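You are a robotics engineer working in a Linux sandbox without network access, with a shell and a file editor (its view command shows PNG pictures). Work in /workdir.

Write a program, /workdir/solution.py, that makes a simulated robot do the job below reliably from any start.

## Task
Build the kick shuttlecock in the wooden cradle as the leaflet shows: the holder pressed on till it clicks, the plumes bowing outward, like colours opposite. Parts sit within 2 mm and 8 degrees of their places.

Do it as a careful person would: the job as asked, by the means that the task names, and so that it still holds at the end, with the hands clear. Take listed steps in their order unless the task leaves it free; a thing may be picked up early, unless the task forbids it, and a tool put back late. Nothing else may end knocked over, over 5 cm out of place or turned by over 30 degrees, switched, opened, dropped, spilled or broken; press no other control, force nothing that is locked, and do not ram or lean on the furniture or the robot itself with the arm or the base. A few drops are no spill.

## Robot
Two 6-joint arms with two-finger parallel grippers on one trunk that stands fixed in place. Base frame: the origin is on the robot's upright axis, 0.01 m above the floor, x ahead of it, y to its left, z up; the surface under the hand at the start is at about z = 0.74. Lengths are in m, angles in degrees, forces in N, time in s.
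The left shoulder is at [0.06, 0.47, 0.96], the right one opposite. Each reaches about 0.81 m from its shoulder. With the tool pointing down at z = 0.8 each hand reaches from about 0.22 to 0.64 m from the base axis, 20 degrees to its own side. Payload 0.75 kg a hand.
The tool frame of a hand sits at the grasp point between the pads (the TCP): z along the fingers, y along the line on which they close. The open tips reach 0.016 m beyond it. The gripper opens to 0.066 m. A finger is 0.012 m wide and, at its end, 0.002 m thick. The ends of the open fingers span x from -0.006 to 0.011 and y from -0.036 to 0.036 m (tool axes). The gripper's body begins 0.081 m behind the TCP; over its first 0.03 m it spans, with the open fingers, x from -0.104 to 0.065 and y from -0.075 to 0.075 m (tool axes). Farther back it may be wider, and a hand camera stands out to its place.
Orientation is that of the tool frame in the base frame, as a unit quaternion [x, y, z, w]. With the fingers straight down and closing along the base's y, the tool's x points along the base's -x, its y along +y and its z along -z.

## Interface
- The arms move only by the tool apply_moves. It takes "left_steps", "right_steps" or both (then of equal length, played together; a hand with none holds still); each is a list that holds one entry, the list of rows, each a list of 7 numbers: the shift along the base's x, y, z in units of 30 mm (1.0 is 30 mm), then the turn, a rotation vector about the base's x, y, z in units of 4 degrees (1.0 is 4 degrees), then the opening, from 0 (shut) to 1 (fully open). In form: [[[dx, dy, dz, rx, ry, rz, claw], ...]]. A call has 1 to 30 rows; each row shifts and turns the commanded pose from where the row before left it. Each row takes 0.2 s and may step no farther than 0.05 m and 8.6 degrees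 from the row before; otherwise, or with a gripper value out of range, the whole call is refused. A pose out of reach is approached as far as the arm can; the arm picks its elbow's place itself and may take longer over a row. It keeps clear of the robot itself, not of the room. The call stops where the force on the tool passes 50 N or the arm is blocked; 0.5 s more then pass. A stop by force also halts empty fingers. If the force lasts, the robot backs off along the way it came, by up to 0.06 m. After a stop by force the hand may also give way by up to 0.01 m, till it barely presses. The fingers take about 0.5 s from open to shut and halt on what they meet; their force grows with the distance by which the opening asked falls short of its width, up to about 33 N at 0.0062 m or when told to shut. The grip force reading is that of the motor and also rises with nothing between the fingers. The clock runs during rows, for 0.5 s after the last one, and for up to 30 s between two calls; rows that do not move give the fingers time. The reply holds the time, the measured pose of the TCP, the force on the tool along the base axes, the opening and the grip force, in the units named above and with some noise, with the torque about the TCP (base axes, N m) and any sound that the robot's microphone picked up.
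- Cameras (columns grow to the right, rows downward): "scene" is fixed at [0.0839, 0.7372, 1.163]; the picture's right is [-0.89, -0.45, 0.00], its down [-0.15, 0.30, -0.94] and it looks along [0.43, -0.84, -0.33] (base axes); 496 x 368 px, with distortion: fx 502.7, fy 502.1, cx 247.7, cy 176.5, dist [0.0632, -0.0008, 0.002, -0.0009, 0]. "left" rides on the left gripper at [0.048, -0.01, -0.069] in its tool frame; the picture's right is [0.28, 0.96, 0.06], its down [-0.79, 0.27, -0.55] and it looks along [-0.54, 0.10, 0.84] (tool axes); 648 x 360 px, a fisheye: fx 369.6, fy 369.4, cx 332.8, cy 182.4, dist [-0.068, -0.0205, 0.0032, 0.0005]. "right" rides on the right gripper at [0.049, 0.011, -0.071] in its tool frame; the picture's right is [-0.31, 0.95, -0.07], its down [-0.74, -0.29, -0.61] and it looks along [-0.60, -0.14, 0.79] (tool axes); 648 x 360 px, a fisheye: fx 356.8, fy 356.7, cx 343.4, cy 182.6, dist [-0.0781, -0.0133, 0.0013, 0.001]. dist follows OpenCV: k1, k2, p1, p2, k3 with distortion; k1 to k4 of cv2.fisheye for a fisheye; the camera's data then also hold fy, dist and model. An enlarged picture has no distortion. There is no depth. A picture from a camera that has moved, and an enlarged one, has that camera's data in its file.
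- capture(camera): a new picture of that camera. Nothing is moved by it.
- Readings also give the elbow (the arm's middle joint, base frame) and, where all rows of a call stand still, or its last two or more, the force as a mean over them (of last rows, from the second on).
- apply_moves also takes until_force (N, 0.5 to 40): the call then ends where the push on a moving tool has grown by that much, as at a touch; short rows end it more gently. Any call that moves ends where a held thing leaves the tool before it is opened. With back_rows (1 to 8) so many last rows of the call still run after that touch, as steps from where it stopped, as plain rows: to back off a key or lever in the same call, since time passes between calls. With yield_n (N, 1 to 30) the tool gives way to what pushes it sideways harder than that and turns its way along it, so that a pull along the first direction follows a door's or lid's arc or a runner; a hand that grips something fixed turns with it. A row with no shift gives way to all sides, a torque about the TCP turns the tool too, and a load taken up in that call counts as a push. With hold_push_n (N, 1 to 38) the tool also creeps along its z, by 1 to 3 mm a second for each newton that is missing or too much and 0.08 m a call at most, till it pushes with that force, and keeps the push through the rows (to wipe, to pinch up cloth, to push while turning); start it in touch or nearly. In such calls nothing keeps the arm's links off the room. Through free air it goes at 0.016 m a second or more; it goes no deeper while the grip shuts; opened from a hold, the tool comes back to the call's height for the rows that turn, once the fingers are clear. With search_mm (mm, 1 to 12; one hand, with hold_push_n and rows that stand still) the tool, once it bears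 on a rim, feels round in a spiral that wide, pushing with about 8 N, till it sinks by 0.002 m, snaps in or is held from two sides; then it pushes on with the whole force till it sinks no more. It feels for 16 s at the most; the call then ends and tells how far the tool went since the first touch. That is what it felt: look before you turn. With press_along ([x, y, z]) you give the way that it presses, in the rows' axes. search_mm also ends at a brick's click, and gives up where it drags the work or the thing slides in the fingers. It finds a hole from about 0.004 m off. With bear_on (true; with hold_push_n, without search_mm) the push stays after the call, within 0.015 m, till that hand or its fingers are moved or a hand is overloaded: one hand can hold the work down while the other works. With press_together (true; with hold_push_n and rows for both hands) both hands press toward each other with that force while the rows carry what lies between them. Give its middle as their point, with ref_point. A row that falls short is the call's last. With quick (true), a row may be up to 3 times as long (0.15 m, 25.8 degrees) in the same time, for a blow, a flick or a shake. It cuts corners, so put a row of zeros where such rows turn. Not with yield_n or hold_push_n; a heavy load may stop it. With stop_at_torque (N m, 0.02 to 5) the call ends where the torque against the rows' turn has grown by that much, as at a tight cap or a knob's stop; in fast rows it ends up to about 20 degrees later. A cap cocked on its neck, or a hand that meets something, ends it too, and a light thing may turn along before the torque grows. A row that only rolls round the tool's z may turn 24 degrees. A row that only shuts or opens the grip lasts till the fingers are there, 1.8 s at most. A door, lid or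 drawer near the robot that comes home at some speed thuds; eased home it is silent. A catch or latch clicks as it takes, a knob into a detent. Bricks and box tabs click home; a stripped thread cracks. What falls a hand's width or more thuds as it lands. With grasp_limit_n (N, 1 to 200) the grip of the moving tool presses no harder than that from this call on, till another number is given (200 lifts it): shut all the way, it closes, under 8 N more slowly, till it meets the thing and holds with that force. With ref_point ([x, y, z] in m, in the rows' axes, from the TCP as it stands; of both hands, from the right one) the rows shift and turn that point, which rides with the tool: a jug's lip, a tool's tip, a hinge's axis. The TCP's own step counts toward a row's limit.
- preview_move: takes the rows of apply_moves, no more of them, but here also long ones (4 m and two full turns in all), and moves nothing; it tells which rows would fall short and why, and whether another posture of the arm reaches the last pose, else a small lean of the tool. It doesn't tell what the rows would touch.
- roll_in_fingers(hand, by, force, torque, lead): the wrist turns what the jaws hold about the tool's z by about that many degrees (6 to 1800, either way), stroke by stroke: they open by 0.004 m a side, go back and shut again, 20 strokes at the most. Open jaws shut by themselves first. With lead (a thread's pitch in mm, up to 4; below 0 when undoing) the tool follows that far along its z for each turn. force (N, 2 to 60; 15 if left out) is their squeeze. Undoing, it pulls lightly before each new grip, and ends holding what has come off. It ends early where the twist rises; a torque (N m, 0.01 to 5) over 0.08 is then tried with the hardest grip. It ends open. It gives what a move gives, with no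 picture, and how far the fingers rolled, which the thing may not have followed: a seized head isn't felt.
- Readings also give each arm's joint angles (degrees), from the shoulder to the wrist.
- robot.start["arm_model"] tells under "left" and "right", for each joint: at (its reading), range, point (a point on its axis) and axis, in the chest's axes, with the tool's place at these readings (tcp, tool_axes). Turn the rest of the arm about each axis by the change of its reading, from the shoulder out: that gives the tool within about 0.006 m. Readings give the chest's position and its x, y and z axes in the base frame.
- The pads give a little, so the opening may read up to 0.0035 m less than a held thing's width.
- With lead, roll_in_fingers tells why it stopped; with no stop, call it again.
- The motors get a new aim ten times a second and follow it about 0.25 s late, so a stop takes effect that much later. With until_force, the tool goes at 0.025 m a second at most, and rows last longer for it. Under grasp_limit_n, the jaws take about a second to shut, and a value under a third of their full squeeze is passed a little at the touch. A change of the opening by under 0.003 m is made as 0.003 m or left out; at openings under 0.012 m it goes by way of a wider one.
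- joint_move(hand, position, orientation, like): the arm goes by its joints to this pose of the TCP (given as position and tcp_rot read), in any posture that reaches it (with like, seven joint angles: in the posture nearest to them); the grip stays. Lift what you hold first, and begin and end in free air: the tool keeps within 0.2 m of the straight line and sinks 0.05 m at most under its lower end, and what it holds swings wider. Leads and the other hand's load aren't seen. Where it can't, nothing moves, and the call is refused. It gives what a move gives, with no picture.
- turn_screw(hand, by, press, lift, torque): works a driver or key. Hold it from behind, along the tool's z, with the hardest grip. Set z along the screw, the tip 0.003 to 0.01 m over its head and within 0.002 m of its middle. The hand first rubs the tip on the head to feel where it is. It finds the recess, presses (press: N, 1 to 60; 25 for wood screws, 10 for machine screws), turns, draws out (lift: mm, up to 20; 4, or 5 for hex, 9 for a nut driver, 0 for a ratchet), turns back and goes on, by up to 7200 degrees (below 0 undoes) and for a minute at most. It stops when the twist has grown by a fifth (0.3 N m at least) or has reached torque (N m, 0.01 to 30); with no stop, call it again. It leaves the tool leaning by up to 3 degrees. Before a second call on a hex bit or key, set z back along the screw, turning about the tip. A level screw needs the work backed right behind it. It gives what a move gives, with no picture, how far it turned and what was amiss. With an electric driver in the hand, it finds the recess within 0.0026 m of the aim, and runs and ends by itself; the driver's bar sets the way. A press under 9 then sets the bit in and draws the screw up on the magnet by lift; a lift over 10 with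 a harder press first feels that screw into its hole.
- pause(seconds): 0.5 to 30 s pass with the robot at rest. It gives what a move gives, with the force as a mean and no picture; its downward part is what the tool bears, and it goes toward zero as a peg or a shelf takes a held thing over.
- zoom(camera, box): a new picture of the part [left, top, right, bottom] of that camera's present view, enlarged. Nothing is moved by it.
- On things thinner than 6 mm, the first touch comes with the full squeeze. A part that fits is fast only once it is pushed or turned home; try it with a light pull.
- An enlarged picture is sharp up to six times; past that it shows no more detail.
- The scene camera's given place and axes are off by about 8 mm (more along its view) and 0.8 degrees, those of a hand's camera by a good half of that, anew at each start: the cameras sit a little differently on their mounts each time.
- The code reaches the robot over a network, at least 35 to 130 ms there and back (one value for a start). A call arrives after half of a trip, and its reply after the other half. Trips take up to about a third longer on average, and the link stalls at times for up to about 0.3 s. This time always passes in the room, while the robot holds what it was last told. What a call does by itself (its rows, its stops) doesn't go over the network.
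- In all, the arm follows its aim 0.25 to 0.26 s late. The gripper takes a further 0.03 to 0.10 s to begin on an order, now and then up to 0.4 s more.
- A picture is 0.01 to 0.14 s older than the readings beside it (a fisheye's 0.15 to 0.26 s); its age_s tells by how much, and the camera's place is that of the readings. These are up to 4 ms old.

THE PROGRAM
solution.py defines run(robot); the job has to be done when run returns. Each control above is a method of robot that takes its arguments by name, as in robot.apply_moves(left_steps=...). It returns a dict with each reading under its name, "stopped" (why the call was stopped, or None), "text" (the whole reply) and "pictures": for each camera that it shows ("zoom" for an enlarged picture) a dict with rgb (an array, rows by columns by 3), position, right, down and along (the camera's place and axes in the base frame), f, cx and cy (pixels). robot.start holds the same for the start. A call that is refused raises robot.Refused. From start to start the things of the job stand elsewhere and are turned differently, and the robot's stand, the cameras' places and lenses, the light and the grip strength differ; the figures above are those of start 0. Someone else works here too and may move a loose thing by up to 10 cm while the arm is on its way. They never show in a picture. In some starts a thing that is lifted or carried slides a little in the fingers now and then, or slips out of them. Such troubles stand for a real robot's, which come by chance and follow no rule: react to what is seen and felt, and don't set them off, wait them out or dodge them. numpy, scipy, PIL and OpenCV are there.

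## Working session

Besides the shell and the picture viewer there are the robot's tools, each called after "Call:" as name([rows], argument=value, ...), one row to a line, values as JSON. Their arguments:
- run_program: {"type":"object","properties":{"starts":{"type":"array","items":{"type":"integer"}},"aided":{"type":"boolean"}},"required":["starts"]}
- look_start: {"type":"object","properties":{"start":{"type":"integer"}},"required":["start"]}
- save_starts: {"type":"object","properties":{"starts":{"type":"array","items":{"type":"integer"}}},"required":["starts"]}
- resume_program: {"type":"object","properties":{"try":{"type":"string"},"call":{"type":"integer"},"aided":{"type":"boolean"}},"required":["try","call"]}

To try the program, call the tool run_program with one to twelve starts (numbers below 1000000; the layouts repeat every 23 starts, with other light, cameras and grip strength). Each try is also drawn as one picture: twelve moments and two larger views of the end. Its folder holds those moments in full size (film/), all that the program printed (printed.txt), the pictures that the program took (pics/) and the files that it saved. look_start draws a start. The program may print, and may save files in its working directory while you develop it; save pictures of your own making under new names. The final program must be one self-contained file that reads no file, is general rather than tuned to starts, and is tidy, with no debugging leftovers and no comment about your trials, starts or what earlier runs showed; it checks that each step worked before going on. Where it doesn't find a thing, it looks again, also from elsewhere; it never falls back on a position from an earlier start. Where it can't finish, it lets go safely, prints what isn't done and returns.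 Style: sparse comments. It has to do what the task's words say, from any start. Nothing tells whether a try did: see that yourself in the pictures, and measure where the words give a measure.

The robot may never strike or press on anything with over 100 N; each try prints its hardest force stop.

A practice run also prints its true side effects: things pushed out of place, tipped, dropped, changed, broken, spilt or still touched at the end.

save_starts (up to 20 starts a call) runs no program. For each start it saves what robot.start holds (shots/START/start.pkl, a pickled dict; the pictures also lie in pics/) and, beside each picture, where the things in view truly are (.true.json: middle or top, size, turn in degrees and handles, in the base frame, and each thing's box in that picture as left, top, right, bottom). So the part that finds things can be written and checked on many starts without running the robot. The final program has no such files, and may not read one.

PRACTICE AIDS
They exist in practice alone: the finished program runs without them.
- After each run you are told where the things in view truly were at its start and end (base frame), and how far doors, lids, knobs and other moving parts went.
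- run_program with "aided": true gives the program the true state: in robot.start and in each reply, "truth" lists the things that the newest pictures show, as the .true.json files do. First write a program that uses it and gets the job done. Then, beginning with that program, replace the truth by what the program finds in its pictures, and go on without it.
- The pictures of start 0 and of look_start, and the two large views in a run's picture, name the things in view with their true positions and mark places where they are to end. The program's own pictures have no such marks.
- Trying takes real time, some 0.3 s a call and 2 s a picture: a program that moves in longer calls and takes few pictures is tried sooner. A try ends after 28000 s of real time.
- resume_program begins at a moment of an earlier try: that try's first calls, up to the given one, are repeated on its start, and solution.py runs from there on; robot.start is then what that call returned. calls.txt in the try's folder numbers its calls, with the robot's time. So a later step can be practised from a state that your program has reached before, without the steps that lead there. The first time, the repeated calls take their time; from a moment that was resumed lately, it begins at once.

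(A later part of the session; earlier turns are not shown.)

```bash
cd /workdir && cat src/b_arm.py
```

```text
# ---------------------------------------------------------------- arms and their cameras

OPEN = 0.066
MOVE_NOISE = np.repeat([0.33 * MM, 0.15 * DEG], 3)
STIFFNESS = np.array([200, 235, 290, 43, 56, 10])
# Bend of each joint for each metre that the upper arm and forearm reach out, and for a level hand.
SAG = np.array([(0, 0, 0), (2.5, 2.1, 0.31), (0, 1.45, 0.1), (0, 0, 0.55), (0, 0, 0.42), (0, 0, 0)]) * DEG


class View:
    """An undistorted picture; T is the camera's pose (x right, y down, z along the view)."""

    def __init__(self, picture, arm, q):
        self.rgb, self.f = picture['rgb'], picture['f']
        self.centre = np.array([picture['cx'], picture['cy']])
        self.size = np.array(self.rgb.shape[1::-1])
        self.shift = np.zeros(3)
        self.number = new_picture()  # dev
        self.side = arm.side
        self.joints = {arm.side: q, arm.other.side: arm.other.q}
        self.gaps = {a.side: a.gap for a in (arm, arm.other)}
        self.locate(arm)

    def locate(self, arm):
        self.tools = {a.side: a.chain.fk(self.joints[a.side]) for a in (arm, arm.other)}
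        self.T, self.white = self.tools[arm.side] @ arm.mount, arm.white

    @property
    @lru_cache(8)
    def image(self):
        return cv2.GaussianBlur(self.rgb / np.float32(self.white), (0, 0), 0.6)

    @cached_property
    def clear(self):
        """1 where the picture shows the room, 0 where a hand is in the way."""
        uv = np.transpose(grid(*(np.arange(3.5, n, 8) for n in self.size)))
        hidden = self.behind_hands(self.T[:3, 3] + self.ray(uv)).reshape(len(np.arange(3.5, self.size[0], 8)), -1).T
        return cv2.resize(cv2.erode(np.uint8(~hidden), None), tuple(self.size))

    def project(self, points):
        local = (np.asarray(points) - self.T[:3, 3] - self.shift) @ self.T[:3, :3]
        return self.f * local[..., :2] / np.maximum(local[..., 2:], 1e-4) + self.centre

    def ray(self, uv):
        xy = (np.asarray(uv) - self.centre) / self.f
        return unit(np.concatenate([xy, np.ones_like(xy[..., :1])], axis=-1)) @ self.T[:3, :3].T

    def behind_hands(self, points):
        hidden = np.zeros(len(points), bool)
        for side, T in self.tools.items():
            crossed = hand_shape(self.gaps[side]).crossed(apply(inv(T), points), apply(inv(T), self.T[:3, 3]), 0.6 * MM)
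            hidden |= crossed[:, :FINGER_PIECES if side == self.side else None].any(1)
        return hidden


class Arm:
    """One arm: its calibration, its last readings and the pose it was last told."""

    def __init__(self, robot, side):
        self.robot, self.side, self.other = robot, side, None
        self.nominal = Chain(robot.start, side)
        self.lens = robot.start['pictures'][side]
        self.given_mount = inv(self.nominal.tool) @ self.picture_pose(self.lens)
        self.correct(np.zeros(18))
        self.white = np.full(3, 210.0)
        self.opening, self.clicked, self.failures = OPEN, False, []
        self.read(robot.start)
        self.anchor(0)

    def correct(self, error):
        """Sets the errors of the joints' zeros, of the arm's base and of the camera's mount."""
        self.error = error
        self.chain = Chain(self.robot.start, self.side, error[:6], error[6:12])
        self.mount = nudged(self.given_mount, error[12:])

    @staticmethod
    def picture_pose(picture):
        axes = np.transpose([picture['right'], picture['down'], picture['along']])
        return pose(rot(rotvec(axes)), picture['position'])

    def read(self, reply):
        T = pose(Rotation.from_quat(reply[self.side + '_tcp_rot']).as_matrix(), reply[self.side + '_position'])
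        q = np.radians(reply[self.side + '_joint angles'])[Chain.USED]
        weight = np.repeat([20.0, 1.0], 3)
        J = self.nominal.jacobian(q) * weight[:, None]
        self.q = q + np.linalg.solve(J.T @ J + np.eye(6), J.T @ (weight * between(self.nominal.fk(q), T)))
        self.gap = reply[self.side + '_finger_gap']
        self.wrench = np.r_[reply[self.side + '_contact_force'], reply[self.side + '_torque']]
        self.clicked |= 'snap' in str(reply.get('heard'))

    @property
    def T(self):
        return self.chain.fk(self.q)

    def sag(self, q):
        """How far the arm's own weight bends each joint."""
        shoulder, elbow, wrist = self.nominal.links(q)
        levers = SAG @ [elbow - shoulder, wrist - elbow, self.nominal.fk(q)[:3, 2]]
        return dot(np.cross(UP, levers), self.nominal.jacobian(q)[3:].T)

    def slack(self, q):
        """Half of each joint's dead band, which grows with its load."""
        out = norm((self.nominal.links(q)[2] - self.nominal.shoulder)[:2])
        return np.array([0.28, 0.25 + 1.7 * out ** 2, 0.42, 0.12, 0.09, 0.26]) * DEG

    @property
    def aim(self):
        return self.nominal.refine(self.command, self.q)

    @property
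    def lead(self):
        """How far each joint's aim is ahead of it."""
        return self.aim + self.sag(self.q) - self.q

    def anchor(self, lead):
        """Works out the commanded pose, which the robot does not tell."""
        self.command = self.nominal.fk(self.q - self.sag(self.q) + lead)
        self.forget_bands()

    def jitter(self, shifts, turns):
        """The joints' covariance after so many shifts and turns of the commanded pose."""
        noise = inv(self.nominal.jacobian(self.q)) * MOVE_NOISE
        return noise * np.repeat([shifts, turns], 3) @ noise.T

    def forget_bands(self):
        slack, middle = self.slack(self.q), self.jitter(9, 2) + np.eye(6) * (0.1 * DEG) ** 2
        self.band = np.outer([-1, 1], slack)
        self.doubt = np.tile(middle, (2, 2)) + np.kron(2 * np.eye(2) - 1, np.diag(slack / 4) ** 2)

    def play(self, poses, free=True, **options):
        """Sends the commanded pose through these poses, one row each; a free move tells about the dead bands."""
        before, aim, command = self.q, self.aim, self.command
        for first in range(0, len(poses), 30):
            rows, told = [], self.command
            for T in poses[first:first + 30]:
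                step = between(told, T)
                step = np.r_[step[:3].round(4), (step[3:] / DEG).round(1) * DEG]
                told = nudged(told, step)
                rows.append(np.r_[step[:3] / 0.03, step[3:] / (4 * DEG), self.opening / OPEN].tolist())
            reply = self.robot.apply_moves(**{self.side + '_steps': [rows]}, **options)
            self.read(reply)
            self.command = told
            note(reply, self)  # dev
            if reply['stopped'] or 'out of reach' in reply['text'] or np.abs(self.lead).max() > 12 * DEG:
                self.anchor(-self.wrench @ self.nominal.jacobian(self.q) / STIFFNESS * [0.5, 1, 1, 0, 0, 0])
                raise Trouble(f'the {self.side} arm was stopped: {reply["stopped"] or "out of reach"}')
        record(self, before, aim, len(poses))  # dev
        if free:
            self.learn_bands(self.q - before, self.aim - aim, norm(between(command, self.command)[3:]) > 0.05 * DEG)

    def learn_bands(self, moved, told, turned):
        """Kalman step: a joint that has just moved rests at the edge of its dead band."""
        if np.abs(moved).max() > 10 * DEG:
            self.forget_bands()
        self.doubt = self.doubt + np.tile(self.jitter(0.4, 2 * turned), (2, 2)) + np.eye(12) * (0.03 * DEG) ** 2
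        lead = self.lead
        surprise = np.where(moved < 0, lead - self.band[0], self.band[1] - lead) - 0.3 * DEG
        way = np.sign(moved) * (np.abs(moved) > np.maximum(surprise, 0.09 * DEG)) * (moved * told > 0)
        side, joint = np.nonzero([(way < 0) | (way == 0) & (lead < self.band[0]), (way > 0) | (way == 0) & (lead > self.band[1])])
        k = 6 * side + joint
        overshoot = np.minimum(0.08 * DEG + 0.03 * abs(moved), 0.5 * DEG)
        gain = self.doubt[:, k] @ inv(self.doubt[np.ix_(k, k)] + (self.jitter(1, 0) + np.diag(overshoot ** 2))[np.ix_(joint, joint)])
        band = self.band + (gain @ (lead[joint] - self.band[side, joint])).reshape(2, 6)
        self.doubt = self.doubt - gain @ self.doubt[k]
        bias = 0.15 * band.mean(0)
        self.command, self.band = self.nominal.fk(self.aim - bias), band - bias

    def swing(self, goal):
        """Goes straight to these joint positions."""
        aim = goal - self.sag(goal) + np.clip((goal - self.q) / DEG, -1, 1) * self.slack(goal)
        fine = self.nominal.fk(np.linspace(self.aim, aim, 200))
        steps = between(fine[:-1], fine[1:])
        length = np.r_[0, np.cumsum(np.maximum(norm(steps[:, :3]) / 0.028, norm(steps[:, 3:]) / (4.5 * DEG)))]
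        marks = np.linspace(0, length[-1], int(length[-1]) + 2)[1:-1]
        self.play(list(fine[np.searchsorted(length, marks)]) + [fine[-1]] * 3)

    def glide(self, goal):
        """A straight move in which each joint is told to lead by its dead band."""
        step = between(self.T, goal)
        count = int(max(norm(step[:3]) / (4 * MM), norm(step[3:]) / (2 * DEG))) + 1
        path = [self.q]
        for T in nudged(self.T, np.outer(np.r_[1:count + 1, count] / count, step)):
            path.append(self.chain.refine(T, path[-1]))
        if np.abs(np.diff(path, axis=0)).max() > 20 * DEG:
            raise Trouble(f'a straight way is out of the {self.side} arm\'s reach')
        need = path[-1] - self.q
        lead = np.select([need < -0.1 * DEG, need > 0.1 * DEG], self.band, self.lead)
        self.play([self.nominal.fk(q - self.sag(q) + lead) for q in path])
        log('  glide off', self.side, step[:3] / MM, between(goal, self.T)[:3] / MM) if norm(between(goal, self.T)[:3]) > 7 * MM else 0  # dev

    def creep(self, point, miss, within):
        """A small move of a point of the tool: the pure shift with the least expected error."""
        rng = np.random.default_rng(0)
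        J = self.chain.jacobian(self.q)
        effect = J[:3] - skew(self.T[:3, :3] @ point) @ J[3:]
        told = inv(self.nominal.jacobian(self.aim))[:, :3]
        luck = rng.multivariate_normal(np.zeros(12), self.doubt, 16, check_valid='ignore').reshape(-1, 2, 6)
        luck += rng.normal(0, MOVE_NOISE[:3], (16, 1, 3)) @ told.T
        room = self.band - self.lead + np.r_[luck, -luck]
        best = np.zeros((1, 3))
        for spread in np.geomspace(norm(miss) + 4 * MM, 0.15 * MM, 5):
            shifts = np.r_[best, np.resize(best, (600, 3)) + rng.normal(0, spread, (600, 3))].round(4)
            shifts = shifts[norm(shifts) > 0.6 * MM]
            change = (shifts @ told.T)[:, None]
            errors = ((change - np.clip(change, room[:, 0], room[:, 1])) @ effect.T - miss) / within
            cost = np.sum(errors.var(1) + 4 * errors.mean(1) ** 2, axis=1)
            best = shifts[np.argsort(cost)[:20]]
        self.play([shifted(self.command, best[0])] * 2)

    def settle(self, goal, point, within, tries):
        """Brings a point of the tool to where the goal pose has it, within a tolerance on each axis; false if it is held off."""
        for attempt in range(tries + 1):
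            miss = apply(goal, point) - apply(self.T, point)
            if attempt == tries or attempt and (norm(miss) > 10 * MM or norm(self.wrench[:3]) > 18):
                break
            if norm(miss) > 9 * MM or norm(between(self.T, goal)[3:]) > 2.5 * DEG:
                self.glide(goal)
            elif norm(miss / within) > 1:
                self.creep(point, miss, within)
            else:
                break
        return norm(miss) < 10 * MM

    def grip(self, opening, force=200):
        if abs(opening - self.opening) > MM or not opening:
            self.opening = opening
            self.play([self.command] * 3, grasp_limit_n=force)

    def press(self, point, force, shift):
        """Pushes down at a point of the tool by winding up the soft joints; shift is how the work should give way."""
        J = self.chain.jacobian(self.q)
        bend = (J[:3] - skew(self.T[:3, :3] @ point) @ J[3:]).T @ (-force * UP) / STIFFNESS + inv(J)[:, :3] @ (shift * [1, 1, 0.6])
        lead, rows = self.lead, int(force / 4) + 2
        poses = list(self.nominal.fk(np.linspace(self.aim, self.aim + bend, 2 * rows)))
        self.play(poses + poses[-1:] * 2, free=False)
        log('  pressed', force, self.wrench[:3], self.T[:3, 3] / MM, shift / MM)  # dev
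        poses = list(self.nominal.fk(np.linspace(self.aim, self.q - self.sag(self.q) + lead, rows)))
        self.play(poses + poses[-1:], free=False)

    def zoom(self, direction, half_angle):
        """Enlarged picture round a direction given in the camera's axes."""
        lens = self.lens
        theta = np.arccos(unit(direction)[2])
        radius = theta * (1 + np.polyval(np.r_[lens['dist'][::-1], 0], theta ** 2))
        middle = unit(direction[:2]) * radius * lens['f'] + [lens['cx'], lens['cy']]
        size = lens['rgb'].shape[1::-1]
        half = max(half_angle * lens['f'], 30)
        middle = np.clip(middle, 0, size)
        box = np.r_[np.clip(middle - half, 0, size), np.clip(middle + half, 0, size)]
        picture = self.robot.zoom(camera=self.side, box=[int(round(x)) for x in box])['pictures']['zoom']
        return View(picture, self, self.nominal.refine(self.picture_pose(picture) @ inv(self.given_mount), self.q))

    def look(self, point, radius):
        local = apply(inv(self.T @ self.mount), point)
        return self.zoom(local, np.arctan(radius / norm(local)))


# ---------------------------------------------------------------- self-calibration

def skew(v):
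    return np.cross(np.eye(3), v[..., None, :])


def nearest_point(origins, rays):
    across = np.eye(3) - rays[:, :, None] * rays[:, None, :]
    return np.linalg.solve(across.sum(0) + 1e-9 * np.eye(3), np.einsum('nij,nj->i', across, origins))


def feature_tracks(views):
    """Lists of (view number, pixel) that show one and the same point of the room."""
    sift, matcher = cv2.SIFT_create(1500, contrastThreshold=0.02), cv2.BFMatcher()
    greys = [cv2.cvtColor(v.rgb, cv2.COLOR_RGB2GRAY) for v in views]
    features = []
    for view, grey in zip(views, greys):
        brightest = np.percentile([g for v, g in zip(views, greys) if v.side == view.side], 80, axis=0)
        room = cv2.erode(np.uint8(brightest > 0.55 * np.median(brightest)), np.ones((15, 15)))
        keys, codes = sift.detectAndCompute(grey, room)
        keep = [i for i, k in enumerate(keys) if k.size < 12]
        codes = codes[keep]
        features.append((np.array([keys[i].pt for i in keep]) - 0.25, np.sqrt(codes / codes.sum(1, keepdims=True))))
    parent = {}

    def root(node):
        while parent.setdefault(node, node) != node:
            node = parent[node]
        return node

    for i, (uv_i, codes_i) in enumerate(features):
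        for j, (uv_j, codes_j) in enumerate(features[:i]):
            pairs = np.array([(a.queryIdx, a.trainIdx) for a, b in matcher.knnMatch(codes_i, codes_j, k=2)
                              if a.distance < 0.75 * b.distance])
            if len(pairs) < 16:
                continue
            a = (uv_i[pairs[:, 0]] - views[i].centre) / views[i].f
            b = (uv_j[pairs[:, 1]] - views[j].centre) / views[j].f
            _, good = cv2.findEssentialMat(a, b, np.eye(3), cv2.RANSAC, 0.999, 1 / views[i].f)
            if good is not None and good.sum() >= 14:
                for m, n in pairs[good.ravel() > 0]:
                    parent[root((i, m))] = root((j, n))
    tracks = {}
    for node in list(parent):
        tracks.setdefault(root(node), []).append((node[0], features[node[0]][0][node[1]]))
    return [t for t in tracks.values() if len({i for i, _ in t}) == len(t) >= 3]


def camera_poses(arms, views):
    """Where the arms' models put the views, and how that changes with the arms' errors."""
    model, slope = np.zeros((len(views), 4, 4)), np.zeros((len(views), 6, 2, 18))
    for k, arm in enumerate(arms):
        own = [i for i, v in enumerate(views) if v.side == arm.side]
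        q, error = np.array([views[i].joints[arm.side] for i in own]), arm.error
        model[own] = arm.chain.fk(q) @ arm.mount
        for j, step in enumerate(1e-6 * np.eye(18)):
            arm.correct(error + step)
            slope[own, :, k, j] = between(model[own], arm.chain.fk(q) @ arm.mount) / 1e-6
        arm.correct(error)
    return model, slope.reshape(-1, 36)


def calibrate(arms, views):
    """Bundle adjustment for the arms' errors; gives the points of the room that it used."""
    points, seen = [], []
    for track in feature_tracks(views):
        origins = np.array([views[i].T[:3, 3] for i, _ in track])
        rays = np.array([views[i].ray(uv) for i, uv in track])
        point = nearest_point(origins, rays)
        if dot(unit(point - origins), rays).min() > np.cos(0.12) and 0.1 < norm(point - origins).min() < 1.2:
            seen += [(i, len(points), *((uv - views[i].centre) / views[i].f)) for i, uv in track]
            points.append(point)
    if len(points) < 60:
        raise Trouble('too few features in the pictures to calibrate the arms')
    points, seen = np.array(points), np.array(seen)
    cam, pt, xy = seen[:, 0].astype(int), seen[:, 1].astype(int), seen[:, 2:]
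    gain = np.array([v.f for v in views])[cam] / 0.3
    poses, n = np.array([v.T for v in views]), len(views)
    tie = np.tile(np.repeat([1 / (0.35 * MM), 1 / (0.045 * DEG)], 3), n)
    prior = np.tile(1 / np.repeat([0.8 * DEG, 2.5 * DEG, 3 * MM, 0.25 * DEG, 4 * MM, 0.4 * DEG], 3), 2)
    for step in range(30):
        R, offset = poses[cam, :3, :3], points[pt] - poses[cam, :3, 3]
        local = np.einsum('nji,nj->ni', R, offset)
        miss = (local[:, :2] / local[:, 2:] - xy) * gain[:, None]
        weight = 1 / np.hypot(1, norm(miss) / max(1.5, 60 * 0.75 ** step))
        P = np.concatenate([np.tile(np.eye(2), (len(cam), 1, 1)), -(local[:, :2] / local[:, 2:])[..., None]], axis=2)
        P = P @ np.swapaxes(R, 1, 2) * (gain * weight / local[:, 2])[:, None, None]
        columns = np.c_[36 + 6 * cam[:, None] + np.arange(6), 36 + 6 * n + 3 * pt[:, None] + np.arange(3)]
        J = sparse.csr_matrix((np.concatenate([-P, P @ skew(offset), P], axis=2).ravel(),
                               (np.repeat(np.arange(2 * len(cam)), 9), np.repeat(columns, 2, axis=0).ravel())))
        model, slope = camera_poses(arms, views)
        K = np.diag(np.r_[prior, tie])
        K[36:, :36] = -tie[:, None] * slope
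        off = np.r_[prior * np.ravel([arm.error for arm in arms]), tie * between(model, poses).ravel()]
        H = J.T @ J + sparse.block_diag([K.T @ K, sparse.identity(points.size) * 10])
        change = -spsolve(H.tocsc(), J.T @ (miss * weight[:, None]).ravel() + np.r_[K.T @ off, np.zeros(points.size)])
        for arm, part in zip(arms, change[:36].reshape(2, 18)):
            arm.correct(arm.error + part)
        poses = nudged(poses, change[36:36 + 6 * n].reshape(n, 6))
        points = points + change[36 + 6 * n:].reshape(-1, 3)
    for arm in arms:
        own = [v for v in views if v.side == arm.side]
        pixels = np.concatenate([cv2.blur(v.rgb, (4, 4))[::4, ::4].reshape(-1, 3) for v in own]).astype(float)
        paleness = pixels[:, :2].mean(1) + pixels.min(1)
        arm.white = np.median(pixels[paleness >= np.percentile(paleness, 96)], axis=0)
        for view in own:
            view.locate(arm)
        log(arm.side, arm.error / np.repeat([DEG, DEG, MM, DEG, MM, DEG], 3), arm.white)  # dev
    log('calib', len(points), np.median(norm(miss)), off[36:].reshape(-1, 6).std(0))  # dev
    for view, T in zip(views, poses):
        view.T = T
    if np.median(norm(miss)) > 2:
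        for arm in arms:
            arm.correct(np.zeros(18))
        raise Trouble('the calibration of the arms does not fit the pictures')
    return points[np.bincount(pt, norm(miss) < 2) >= 3]
```

```bash
cd /workdir && cat src/h_job.py
```

```text
# ---------------------------------------------------------------- the bench

SURVEY = np.radians([
    (15, -5, 110, -10, 70, -70), (15, 5, 110, -35, 35, -50), (15, 40, 40, 30, 115, -25), (15, 25, 75, -10, 110, -10),
    (60, 45, 40, -40, 80, -10), (50, 15, 85, 10, 85, -45), (50, 0, 115, 40, 40, -5), (20, 15, 90, 20, 90, 10),
    (15, 5, 100, 10, 100, 20), (15, 5, 105, 35, 45, 25), (60, 15, 80, -15, 100, 30), (35, 35, 50, 10, 60, 105),
    (70, 30, 60, -40, 95, 145)])
SPIN = turn('z', np.arange(0, 360, 15) * DEG)


class Bench:
    """The arms, the parts and the room round them."""

    def __init__(self, robot):
        self.arms = {side: Arm(robot, side) for side in SIDES}
        self.arms['left'].other, self.arms['right'].other = self.arms['right'], self.arms['left']
        self.cradle, self.foot, self.holder = Cradle(), Foot(), Holder()
        self.washer = Disc('steel washer', 'steel', 13.76, 2, 9)
        self.red, self.yellow = Disc('red disc', 'red', 17.65, 3, 11), Disc('yellow disc', 'yellow', 17.65, 3, 14)
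        self.plumes = [Plume(vane) for vane in ('pink', 'pink', 'green', 'green')]
        self.parts = [self.cradle, self.foot, self.holder, self.red, self.yellow, *self.plumes, self.washer]
        self.order = [self.foot, self.washer, self.red, self.yellow, self.holder, *self.plumes]
        self.decoys, self.marks, self.table, self.edges, self.room = [], None, 0.745, None, np.zeros((0, 3))
        self.postures, self.rng = SURVEY, np.random.default_rng(0)

    @property
    def clicked(self):
        """Whether the holder has clicked, which makes it one with the foot and the discs."""
        return any(arm.clicked for arm in self.arms.values())

    def known(self):
        return [p for p in self.parts if p.T is not None] + self.decoys

    def loose(self):
        return [p for p in self.order if p.T is not None and p.seat is None and not p.hand]

    def seated(self):
        return [p for p in self.order if p.seat is not None]

    def where(self, part):
        return self.arms[part.hand].T @ part.T if part.hand else part.T

    def skin(self, part):
        return apply(self.where(part), part.shape.skin * part.scale)

    def seats(self, part):
        """What a part goes on, and its free seats there."""
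        if part not in self.plumes:
            base, floor = (self.cradle, FLOOR) if part is self.foot or self.clicked else (self.foot, 0)
            return base, shifted(SPIN[::6 if part is self.holder else 1], (floor + part.level) * part.mm * UP)
        seats = part.sockets[part.vane == 'pink'::2]
        taken = [p.seat for p in self.seated() if p is not part]
        return self.holder, np.array([T for T in seats if not any(np.allclose(T, other) for other in taken)])

    def crown(self, sockets):
        """The points that plumes will take up in these sockets."""
        plume = self.plumes[0]
        poses = self.cradle.T @ shifted(plume.sockets[sockets], (FLOOR + self.holder.level) * plume.mm * UP)
        return apply(poses, plume.shape.skin * plume.scale).reshape(-1, 3)

    def seat_of(self, part):
        """The seat in which a part sits, or None."""
        base, seats = self.seats(part)
        for seat, miss in zip(seats, between(seats, inv(base.T) @ part.T)):
            if norm(miss[:2]) < 3 * MM and abs(miss[2]) < 2 * MM and norm(miss[3:6 if part in self.plumes else 5]) < part.lean * DEG:
                return seat
        return None

    def displaced(self, views):
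        """The parts, from the top of the stack down, that the views do not show in their seats."""
        seated, out = self.seated(), []
        doubts = {p: SEATED if p in self.plumes else FIRM / 3 for p in seated}
        fit({self.cradle: FIXED, **doubts}, showing(views, self.foot.T[:3, 3] + 0.04 * UP), 3 * MM, self.known(), 1.5 * MM)
        log('  stack', snap('stack', showing(views, self.foot.T[:3, 3] + 0.04 * UP)[::-1]))  # dev
        for part in seated[::-1]:
            log('   ', part.name, part.match, part.seen, between(part.seat, inv(self.seats(part)[0].T) @ part.T) / MD)  # dev
            if part.belied(FAIR) or self.seat_of(part) is None:
                out.append(part)
            if part not in self.plumes and (self.clicked or part not in out):
                break
        return out

    def survey(self):
        """Looks over the work area with both hands, each time from other places, and maps what is there."""
        views, postures = [], self.postures
        self.postures = SURVEY + self.rng.normal(0, [5, 2, 2, 6, 5, 10], SURVEY.shape) * DEG
        for arm in self.arms.values():
            self.go(arm.other, PARK)
            self.spread(arm, OPEN)
            for q in postures[self.space(arm).clearance(postures) > 0.9 * AMPLE]:
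                if strain(arm.chain, q) < HOPELESS:
                    self.go(arm, q)
                    views.append(arm.zoom(np.array([0, -0.1, 1]), 0.6))
        if self.marks is None:
            self.marks = calibrate(list(self.arms.values()), views)
        for part in self.displaced(views) if self.seated() else ():
            part.seat = None
        self.recognise(views)
        colour_map.cache_clear()
        blurred_map.cache_clear()
        self.room = room_points(height_map(views, self.table, [p for p in self.parts if p.T is not None]), self.table, self.marks)
        self.edges = table_edges(views, self.cradle.T[:3, 3])
        keep_views(self, views)  # dev

    def recognise(self, views):
        """Finds the cradle and each loose part in these views."""
        first = self.cradle.T is None
        for part in self.parts[not first:]:
            twins = [p for p in self.parts if p.name == part.name and p.seat is None]
            if part in twins[:1]:
                others = [p for p in self.known() if p not in twins]
                hints = [T for p in twins for T in (p.T, *p.aims) if T is not None]
                count = len(twins) + (2 - len(self.decoys[:2])) * (part is self.washer)
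                found = part.search(views, self.table - (0.02 if part is self.cradle else 0.004), others, hints, count, first)
                for twin in twins:
                    twin.T = None
                for twin, body in zip(twins, self.washers(found) if part is self.washer else found):
                    twin.T, twin.scale = part.upright(body.T), body.scale
            if self.cradle.T is None:
                raise Trouble('the cradle is not to be seen')
            self.table = self.cradle.T[2, 3]
        if first:
            known = [p for p in self.parts if p.T is not None]
            scale = np.median([p.scale for p in known])
            for part in self.parts:
                part.scale = scale
            for part in known:
                fit({part: freedom(part.T)}, showing(views, part.T[:3, 3]), 2 * MM, known)
            yaw = np.arctan2(self.cradle.T[1, 0], self.cradle.T[0, 0])
            self.cradle.T = self.cradle.T @ turn('z', wrap(yaw, np.pi / 2) - yaw)
            self.table = self.cradle.T[2, 3]

    def washers(self, found):
        """The washer lies beside the coloured discs; steel discs that lie beside each other belong to another kit."""
        def beside(body, others):
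            return sum(norm(o.T[:3, 3] - body.T[:3, 3]) < 0.082 for o in others if o is not body and o.T is not None)

        steel = [b for b in found if b.match > SURE] + self.decoys
        merit = {b: b.match - GOOD + beside(b, (self.red, self.yellow)) / 5 - beside(b, steel) / 2 for b in found}
        best = [b for b in sorted(found, key=merit.get) if merit[b] > 0 and b.match > 0.5][-1:]
        self.decoys = [b for b in steel if b not in best]
        return best

    def space(self, arm, part=None, beside=None, opening=None):
        """The room of an arm as things stand or, given a part, for pinching that; beside stands for the other arm."""
        points, load = [self.room], None
        for body in self.known():
            if body is not part and body.hand == arm.side:
                load = apply(body.T, thinned(body.shape.skin * body.scale, 5 * MM))
            elif body is not part:
                points.append(self.skin(body))
        if beside is not None or not part:
            points.append(arm_points(arm.other, arm.other.q) if beside is None else beside)
        narrow = round(part.opening - STROKE if part else arm.gap, 3)
        wide = max(opening or narrow + STROKE * bool(part), narrow)
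        return Space(arm, self.table, self.edges, np.concatenate(points), hand_shape(wide, wide - narrow), load)

    def cramped(self, arm, opening=None):
        return self.space(arm, opening=opening).clearance(arm.q[None])[0] < AMPLE / 2

    def go(self, arm, q):
        if np.isnan(q).any():
            raise Trouble(f'a pose is out of the {arm.side} arm\'s reach')
        if np.abs(q - arm.q).max() > 2 * DEG:
            for stop in self.space(arm).path(q):
                arm.swing(stop)

    def spread(self, arm, opening):
        if opening > arm.opening and self.cramped(arm, opening):
            self.go(arm, PARK)
        arm.grip(opening)

    def watch(self, part, point, rival, poses, nearest):
        """Puts the free hand's camera where it sees a held part at the first of these tool poses, clear of all of them."""
        arm = self.arms[part.hand]
        postures = [q for q in (arm.q, *arm.chain.ik(np.array(poses))) if not np.isnan(q).any()]
        screens = [Body(hand_shape(round(arm.gap, 3)), poses[0])] + [p for p in self.plumes if p.seat is not None]
        heights = np.linspace(0, 1, 12) ** 2 * 2 * part.shape.middle[2] / MM
        marks = np.r_[apply(poses[0] @ part.T, [part.axis_at(h)[:3, 3] for h in heights]), point + square(12, 0) * MM]
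        room = cKDTree(self.room)

        def hides(eye):
            hidden = room.query(np.linspace(marks, eye, 40), distance_upper_bound=4 * MM)[0].min(0) < 1
            for body in screens:
                local = apply(inv(body.T), np.r_[marks, [eye]]) / body.scale
                hidden |= body.shape.crossed(local[:-1], local[-1], 2.5 * MM).any(1)
            return hidden

        self.spread(arm.other, OPEN)
        space = self.space(arm.other, beside=np.concatenate([arm_points(arm, q) for q in postures]))
        self.go(arm.other, space.viewpoint(point, rival, hides, nearest))


# ---------------------------------------------------------------- handling the parts

HOVER = 0.024


class Lost(Trouble):
    def __init__(self, part):
        super().__init__(f'the {part.name} is not where it was expected')


class Handler(Bench):
    def prospects(self, part, seats):
        """For each arm and grasp, the cost of getting the part from there into one of the seats."""
        G, awkward = grasps(part).held, grasps(part).held_cost
        handover = handover_cost(part, G, G)
        best = direct = {arm: awkward + self.seating(arm, part, seats[:, None] @ G).min(0) for arm in self.arms.values()}
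        for _ in range(3):
            best = {arm: np.minimum(direct[arm], awkward + (handover + best[arm.other]).min(1)) for arm in direct}
        log('  direct', np.array([d.min() for d in direct.values()]))  # dev
        return best

    def seating(self, arm, part, poses, beside=None):
        """The cost of putting a part in, for each tool pose at which it would be in its seat."""
        return self.space(arm, part, beside).cost(shifted(poses, part.rest * part.mm * UP), HOVER + (part.entry - part.rest) * part.mm)

    def best_pick(self, part, prospects, limit=HOPELESS):
        """The cost, arm, grasp and opening of the best way to pick a part up."""
        best, skin = (limit, None, None, None), thinned(part.shape.skin * part.scale, 8 * MM)
        for askew in part.skews:
            for arm, onward in prospects.items():
                if onward.min() + abs(askew) / 8 < best[0]:
                    g = grasps(part, askew) if askew else grasps(part)
                    cost = g.first_cost + (onward - g.held_cost)[g.becomes]
                    able, space = cost < best[0], self.space(arm, part, opening=g.opening)
                    if able.any():
                        cost[able] += space.cost(part.T @ g.first[able], 0.04, 0.022)
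                        able = cost < best[0]
                        cost[able] += space.shove(apply(part.T, skin), apply(part.T @ g.swing[able], skin)) / (3 * MM)
                    if cost.min() < best[0]:
                        best = cost.min(), arm, g.first[cost.argmin()], g.opening
        return best

    def look_at(self, arm, body):
        return arm.look(apply(self.where(body), body.shape.middle), body.shape.radius + 12 * MM)

    def close_on(self, arm, part, grasp):
        """From a little way off, brings the open fingers round a part by sight and shuts them, slowly if it has to turn."""
        body = Body(part.shape, self.where(part), part.scale)
        others = [p for p in self.known() if p is not part]
        for spread, reach, back, within in ((NEAR, 5, 16, 1.5), (FIRM, 2, 5, 1), (FIRM, 2, 0, 0.6), (FIRM, 2, 0, 0.8)):
            view = self.look_at(arm, body)
            fit({body: spread}, [view], reach * MM, others, 0.01 * MM)
            log('  close', part.name, body.match, round(body.seen), between(self.where(part), body.T) / MD, snap('close', [view]))  # dev
            if body.belied(FAIR if spread is NEAR else FAINT):
                raise Lost(part)
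            goal = backed(body.T @ grasp, back * MM)
            lowest = apply(goal, np.concatenate(hand_shape(arm.opening).pieces))[:, 2].min()
            if not arm.settle(shifted(goal, max(self.table + 0.2 * MM - lowest, 0) * UP), PINCH, within * MM, 5):
                raise Trouble(f'something keeps the {arm.side} hand from the {part.name}')
        askew = arm.opening > part.opening + MM
        while askew and arm.opening > 7 * MM:
            arm.grip(arm.opening - 3.2 * MM)
        arm.grip(0, part.squeeze)
        part.T, part.hand = inv(arm.T) @ body.T, arm.side
        part.T = part.pinched()

    def refit(self, part, views, reach, wobble, starts, stack=()):
        """Fits a part and the stack to the views; where the part matches badly, it is tried from other starts too."""
        doubts = {part: HELD if part.hand else SEATED, **{p: FIXED if p is self.cradle else FIRM for p in stack}}
        first, best, choice = {p: p.T for p in doubts}, -1, None
        for k, T in enumerate([part.T, *starts]):
            for p in doubts:
                p.T = T if p is part else first[p]
            fit(doubts, views, (10 + k % 2 * 10) * MM if k else reach, self.known(), wobble)
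            if part.merit > best:
                best, choice = part.merit + 0.05, {p: (p.T, p.match, p.seen) for p in doubts}
            if choice[part][1] > SURE - k / 300:
                break
        for p in doubts:
            p.T, p.match, p.seen = choice[p]
        log('  refit', part.name, part.match, round(part.seen), k, np.array([p.match for p in stack]), np.ravel([v.shift / MM for v in views]).round(1), snap(part.name, views, doubts if k else None, wobble))  # dev
< truncated lines 277-329 >
... 0.9 * AMPLE:
                    log('handover', cost[k], q[0, k] / DEG, p[0, k] / DEG, places[k], apply(grasp, PINCH) / MM)  # dev
                    return q[0, k]
        raise Trouble(f'there is no room to hand the {part.name} over')

    def hand_over(self, part, grasp):
        """Passes a part to the other hand, unless that sees it lie otherwise than was planned for."""
        giver, posture = self.arms[part.hand], self.meeting(part, grasp)
        taker, planned = giver.other, part.T @ grasp
        self.go(taker, PARK)
        taker.grip(part.opening)
        self.go(giver, posture)
        self.go(taker, taker.chain.ik(backed(giver.T @ planned, 0.05)))
        self.check_hold(part, True)
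        change = between(planned, part.T @ grasp)
        if norm(change[:3]) < 12 * MM and norm(change[3:]) < 10 * DEG:
            self.go(taker, taker.chain.ik(backed(giver.T @ planned, 0.05)))
            held = part.T
            self.close_on(taker, part, grasp)
            if not part.fills(taker.gap) or taker.gap > part.width * part.mm + 2 * MM:
                part.T, part.hand = held, giver.side
                raise Trouble(f'the {taker.side} hand has not got hold of the {part.name}')
            giver.grip(part.opening)
            giver.glide(backed(giver.T, 0.045))
            self.check_hold(part, True)

    def regrasp(self, part, seats, prospects):
        """Hands a part to and fro until it can go into one of the seats; gives that seat's number."""
        for _ in range(6):
            arm = self.arms[part.hand]
            direct = self.seating(arm, part, seats @ inv(part.T))
            taken = self.takings(part, prospects[arm.other])
            log('  direct or taken', direct.min(), taken.min())  # dev
            if direct.min() < min(taken.min() + 0.5, HOPELESS):
                return direct.argmin()
            if taken.min() < HOPELESS:
                self.hand_over(part, grasps(part).held[taken.argmin()])
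        raise Trouble(f'no grasp gets the {part.name} into its place')

    def put_down(self, part):
        """Lays a held part on a free spot of the table, as flat as the grasp allows."""
        arm = self.arms[part.hand]
        self.go(arm.other, PARK)
        space, skin = self.space(arm, part, self.crown(range(4))), apply(part.T, thinned(part.shape.skin * part.scale, 0.01))
        x, y, heading, lean = self.rng.uniform((0.25, -0.4, 0, -50 * DEG), (0.6, 0.4, 2 * np.pi, 50 * DEG), (20000, 4)).T
        T = turn('z', heading) @ turn('y', np.pi + lean)
        solid = np.r_[apply(part.T, np.concatenate(part.shape.pieces) * part.scale), space.corners]
        height = self.table + 1.5 * MM - reduce(np.minimum, (T[:, 2, :3] @ corner for corner in solid))
        T = shifted(T, np.c_[x, y, height])
        ground = cKDTree(space.coarse.data[:, :2])
        room = reduce(np.minimum, (np.minimum(ground.query(laid, distance_upper_bound=0.04)[0], -overhang(self.edges, laid) / 2)
                                   for laid in (apply(T, point)[:, :2] for point in skin)))
        cost = 300 * (height - height.min()) + np.exp(2.5 - room / 0.01) + 3 * strain(arm.chain, arm.chain.ik(T))
        best = np.argsort(cost)[:300]
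        T, cost = T[best], cost[best] + space.cost(T[best], 0.04)
        log('put down', part.name, cost.min(), T[cost.argmin(), :3, 2:].T.ravel(), height[best][cost.argmin()] - self.table, room[best][cost.argmin()])  # dev
        if cost.min() > HOPELESS:
            raise Trouble(f'there is no room to put the {part.name} down')
        self.go(arm, arm.chain.ik(shifted(T[cost.argmin()], 0.04 * UP)))
        arm.settle(T[cost.argmin()], PINCH, 2 * MM, 3)
        part.T, part.hand = self.where(part), None
        arm.grip(part.opening + STROKE)
        arm.glide(short_of(arm.T))

    def free_hands(self, keep=()):
        """Gets the hands clear of things; a part that is still held is looked at anew if it is one to keep, else put down."""
        held = {self.arms[p.hand]: p for p in self.parts if p.hand}
        for arm in sorted(self.arms.values(), key=held.__contains__):
            if arm in held and not held[arm].fills(arm.gap):
                part = held.pop(arm)
                part.T = part.hand = None
            if arm not in held and not arm.opening:
                arm.grip(round(max(arm.gap, 3 * MM) + STROKE, 3))
            if self.cramped(arm):
                arm.glide(shifted(arm.T, 0.03 * UP) if arm in held else backed(arm.T, 0.04) if held else short_of(arm.T))
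        for arm, part in held.items():
            if part in keep:
                self.check_hold(part)
            else:
                self.put_down(part)


# ---------------------------------------------------------------- the job

PATIENCE = 10


class Job(Handler):
    def due(self):
        """The like parts of the first step that is not done."""
        rest = [p for p in self.order if p.seat is None]
        return [p for p in rest if p.name == rest[0].name]

    def measure(self, part, base, seat, reach, earlier=()):
        """Fits a part and the stack to a picture from each hand; gives its offset from the seat, and the pictures."""
        middle = (self.where(part)[:3, 3] + apply(base.T, seat[:3, 3])) / 2 + min(part.shape.middle[2], 0.04) * UP
        views = [arm.look(middle, min(part.shape.radius + 0.03, 0.075)) for arm in self.arms.values()]
        stack = [self.cradle] + [p for p in self.seated() if p in (self.foot, self.yellow, self.holder)][-2:]
        self.refit(part, [*earlier, *views], reach, 1.5 * MM, part.slips(20) if part.hand else part.aims, stack)
        if part.match < FAIR or part.hand and not part.fills(self.arms[part.hand].gap):
            raise Lost(part)
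        if base.belied(FAINT):
            raise Lost(base)
        miss = between(seat, inv(base.T) @ self.where(part))
        log('    off', miss / MD, *([self.arms[part.hand].wrench[:3], part.pivot / MM] if part.hand else []))  # dev
        return miss, {view.side: view for view in views}

    def insert(self, part, base, seat):
        """Brings a held part down to where it is let go or pressed, while the other hand watches."""
        arm, entry, rest = self.arms[part.hand], part.entry * part.mm, part.rest * part.mm
        mouth = apply(base.T, seat[:3, 3] + entry * UP)

        def goal(height):
            return base.T @ shifted(seat, height * UP) @ inv(part.T)

        def new_view(rival, earlier=()):
            self.watch(part, mouth, rival, [goal(entry), goal(rest), backed(goal(rest), 0.045), goal(entry + HOVER)], 0.085)
            return self.measure(part, base, seat, 5 * MM, earlier)[1][arm.other.side]

        def step(height, within, tries, earlier=()):
            target = goal(height)
            if height < entry:
                target = shifted(arm.T, apply(target, part.T[:3, 3]) - self.where(part)[:3, 3])
            elif self.seating(arm, part, goal(0), arm_points(arm.other, arm.other.q)) > 2 * planned + 4:
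                raise Trouble(f'the {part.name} has turned in the fingers')
            arm.settle(target, part.T[:3, 3], np.array(within) * MM, tries)
            return self.measure(part, base, seat, 1.5 * MM, earlier)

        def lined_up(side):
            miss = step(rest if rest > entry else entry + 2.5 * MM, (0.45, 0.45, 1), 6, [side])[0]
            return norm(miss[:2]) < 0.6 * MM and miss[2] < entry + 4 * MM

        def enters():
            for _ in range(2):
                miss = step(entry - 4 * MM, (1, 1, 1.5), 1)[0]
                if miss[2] < entry - min(entry / 5, 2 * MM) and norm(miss[:2]) < 2.2 * MM:
                    return True
                if norm(miss[:2]) > 1.5 * MM:
                    break
            return norm(miss[:2]) < 0.8 * MM and part is self.holder

        planned = self.seating(arm, part, goal(0))
        hover = shifted(goal(entry + HOVER), base.T[:3, :2] @ (2.5 * seat[:2, 3]))
        self.go(arm.other, PARK)
        self.go(arm, arm.chain.ik(hover))
        new_view(apply(goal(entry), arm.mount[:3, 3]))
        log('insert', part.name, arm.side, planned, arm.q / DEG, arm.other.q / DEG)  # dev
        for _ in range(4):
            side = step(entry + 8 * MM, (2, 2, 3), 4)[1][arm.other.side]
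            new_view(side.T[:3, 3], [side])
            if any(lined_up(side) for _ in range(4)) and (rest > entry or enters()):
                break
            arm.other.failures.append(arm.other.T)
        else:
            raise Trouble(f'the {part.name} does not go in')
        if part in self.plumes:
            arm.glide(shifted(arm.T, apply(goal(0), part.T[:3, 3]) - self.where(part)[:3, 3]))

    def release(self, part, base, seat):
        """Lets go of a part and draws back; the holder is first pressed till it clicks, the foot if it lies on the ring."""
        arm, point, pinch = self.arms[part.hand], part.T[:3, 3], part.pivot

        def height():
            part.T = part.aims[0]
            return self.measure(part, base, seat, 3 * MM)[0][2]

        def way_home():
            return apply(base.T @ seat, pinch) - apply(arm.T, PINCH)

        part.T, part.hand = self.where(part), None
        for force in (16, 24, 32, 40) if part is self.holder else ():
            arm.press(point, force, way_home())
            if self.clicked or way_home()[2] > 4 * MM:
                break
        arm.grip(part.opening)
        for force in (22, 28, 32) if part is self.foot else ():
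            if height() < 1.2 * MM:
                break
            arm.grip(0)
            arm.press(point, force, way_home())
            arm.grip(part.opening)
        arm.glide(backed(arm.T, 0.045))
        height()
        if self.seat_of(part) is None:
            raise Trouble(f'the {part.name} is not in its place')

    def easiest_pick(self, part, limit=HOPELESS):
        return self.best_pick(part, {arm: grasps(part).held_cost for arm in self.arms.values()}, limit)

    def in_the_way(self, part):
        """Whether a part lies loose where the shuttlecock is built."""
        return part in self.loose() and norm(self.skin(part)[:, :2] - self.cradle.T[:2, 3]).min() < 21 * part.mm

    def hemmed_in(self, part):
        """Whether a loose plume will be much harder to pick up from under those that go in before it."""
        if part not in self.plumes or part not in self.loose():
            return False
        room, limit = self.room, self.easiest_pick(part)[0] + 3.5
        self.room = np.r_[room, self.crown([1, 3] + [0] * (part.vane == 'green'))]
        later, self.room = self.easiest_pick(part, limit)[0], room
        log('  hemmed', part.name, limit, later) if later >= limit else 0  # dev
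        return limit <= later < HOPELESS

    def make_room(self, setbacks):
        """Lays parts of later steps aside where they would hinder the work or be hindered by it."""
        for part in self.order:
            if part not in self.due() and (self.in_the_way(part) or setbacks < 4 and self.seated() and self.hemmed_in(part)):
                self.take(part, *self.easiest_pick(part))
                self.lift(part)
                self.put_down(part)
                self.survey()

    def mount(self, choices):
        """Puts one of these like parts in its place; the far socket is filled before the near one."""
        base, seats = self.seats(choices[0])
        seats = seats[seats[:, 0, 3] > seats[:, 0, 3].max() - MM]
        part = max(choices, key=lambda p: bool(p.hand))
        prospects = self.prospects(part, base.T @ seats)
        if not part.hand:
            choices = [p for p in choices if self.in_the_way(p)] or choices
            picks = {p: self.best_pick(p, prospects) for p in choices if p.T is not None}
            if not picks:
                raise Trouble(f'the {part.name} is not to be seen')
            part = min(picks, key=lambda p: picks[p][0])
            self.take(part, *picks[part])
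            misses = norm(between(base.T @ seats, self.where(part)) / doubt(6, 15)[:6])
            if part is self.holder and self.clicked and misses.min() < 1:
                return self.release(part, base, seats[misses.argmin()])
            self.lift(part)
        seat = seats[self.regrasp(part, base.T @ seats, prospects)]
        checkpoint(self, 'held ' + part.name)  # dev
        part.aims = base.T @ seat @ part.outcomes()
        self.insert(part, base, seat)
        self.release(part, base, seat)
        for arm in self.arms.values():
            arm.failures.clear()

    def tick_off(self):
        """Notes which of the parts that are due have been seen in their seats."""
        for part in (p for p in self.loose() if p in self.due()):
            if part not in self.plumes:
                yaw = angle_about(part.T[:3, 2], part.T[:3, 0], self.cradle.T[:3, 0])
                part.T = part.T @ turn('z', yaw if part.shape.round else yaw - wrap(yaw, np.pi / 2))
            part.seat = self.seat_of(part)
            checkpoint(self, 'done ' + part.name) if part.seat is not None else 0  # dev

    def build(self, setbacks):
        """Takes stock, goes through the leaflet's steps from the first that is not done, and takes stock again."""
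        self.free_hands(self.due() if setbacks % 3 else ())
        if not any(p.hand for p in self.parts):
            if not DEV.pop('known', False):  # dev
              self.survey()  # dedent
            if not setbacks and any(p.T is None for p in self.parts):
                self.survey()
            self.tick_off()
            self.make_room(setbacks)
        if self.due():
            while self.due():
                self.mount(self.due())
                self.tick_off()
                if self.seated() == [self.foot]:
                    self.make_room(0)
            self.survey()
            self.tick_off()
        for part in self.due():
            raise Trouble(f'the {part.name} has not stayed in its place')

    def withdraw(self):
        self.free_hands()
        for arm in self.arms.values():
            self.go(arm, PARK)
            arm.grip(OPEN)


def run(robot):
    Job = dev_job  # dev
    job, failures = Job(robot), Counter()

    def works(action, *arguments):
        try:
            action(*arguments)
        except Exception as trouble:
            print('Trouble:', trouble)
            log('TROUBLE', trouble, where_raised())  # dev
            for arm in job.arms.values():
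                arm.failures.append(arm.T)
            return False
        return True

    while not works(job.build, failures[len(job.seated())]):
        failures[len(job.seated())] += 1
        if max(failures.values()) == PATIENCE:
            break
    if not any(works(job.withdraw) for _ in range(4)):
        print('Not done: the hands are not clear.')
    missing = [p.name for p in job.order if p.seat is None]
    print('Not done: ' + ', '.join(missing) if missing else 'The shuttlecock is built.')
```

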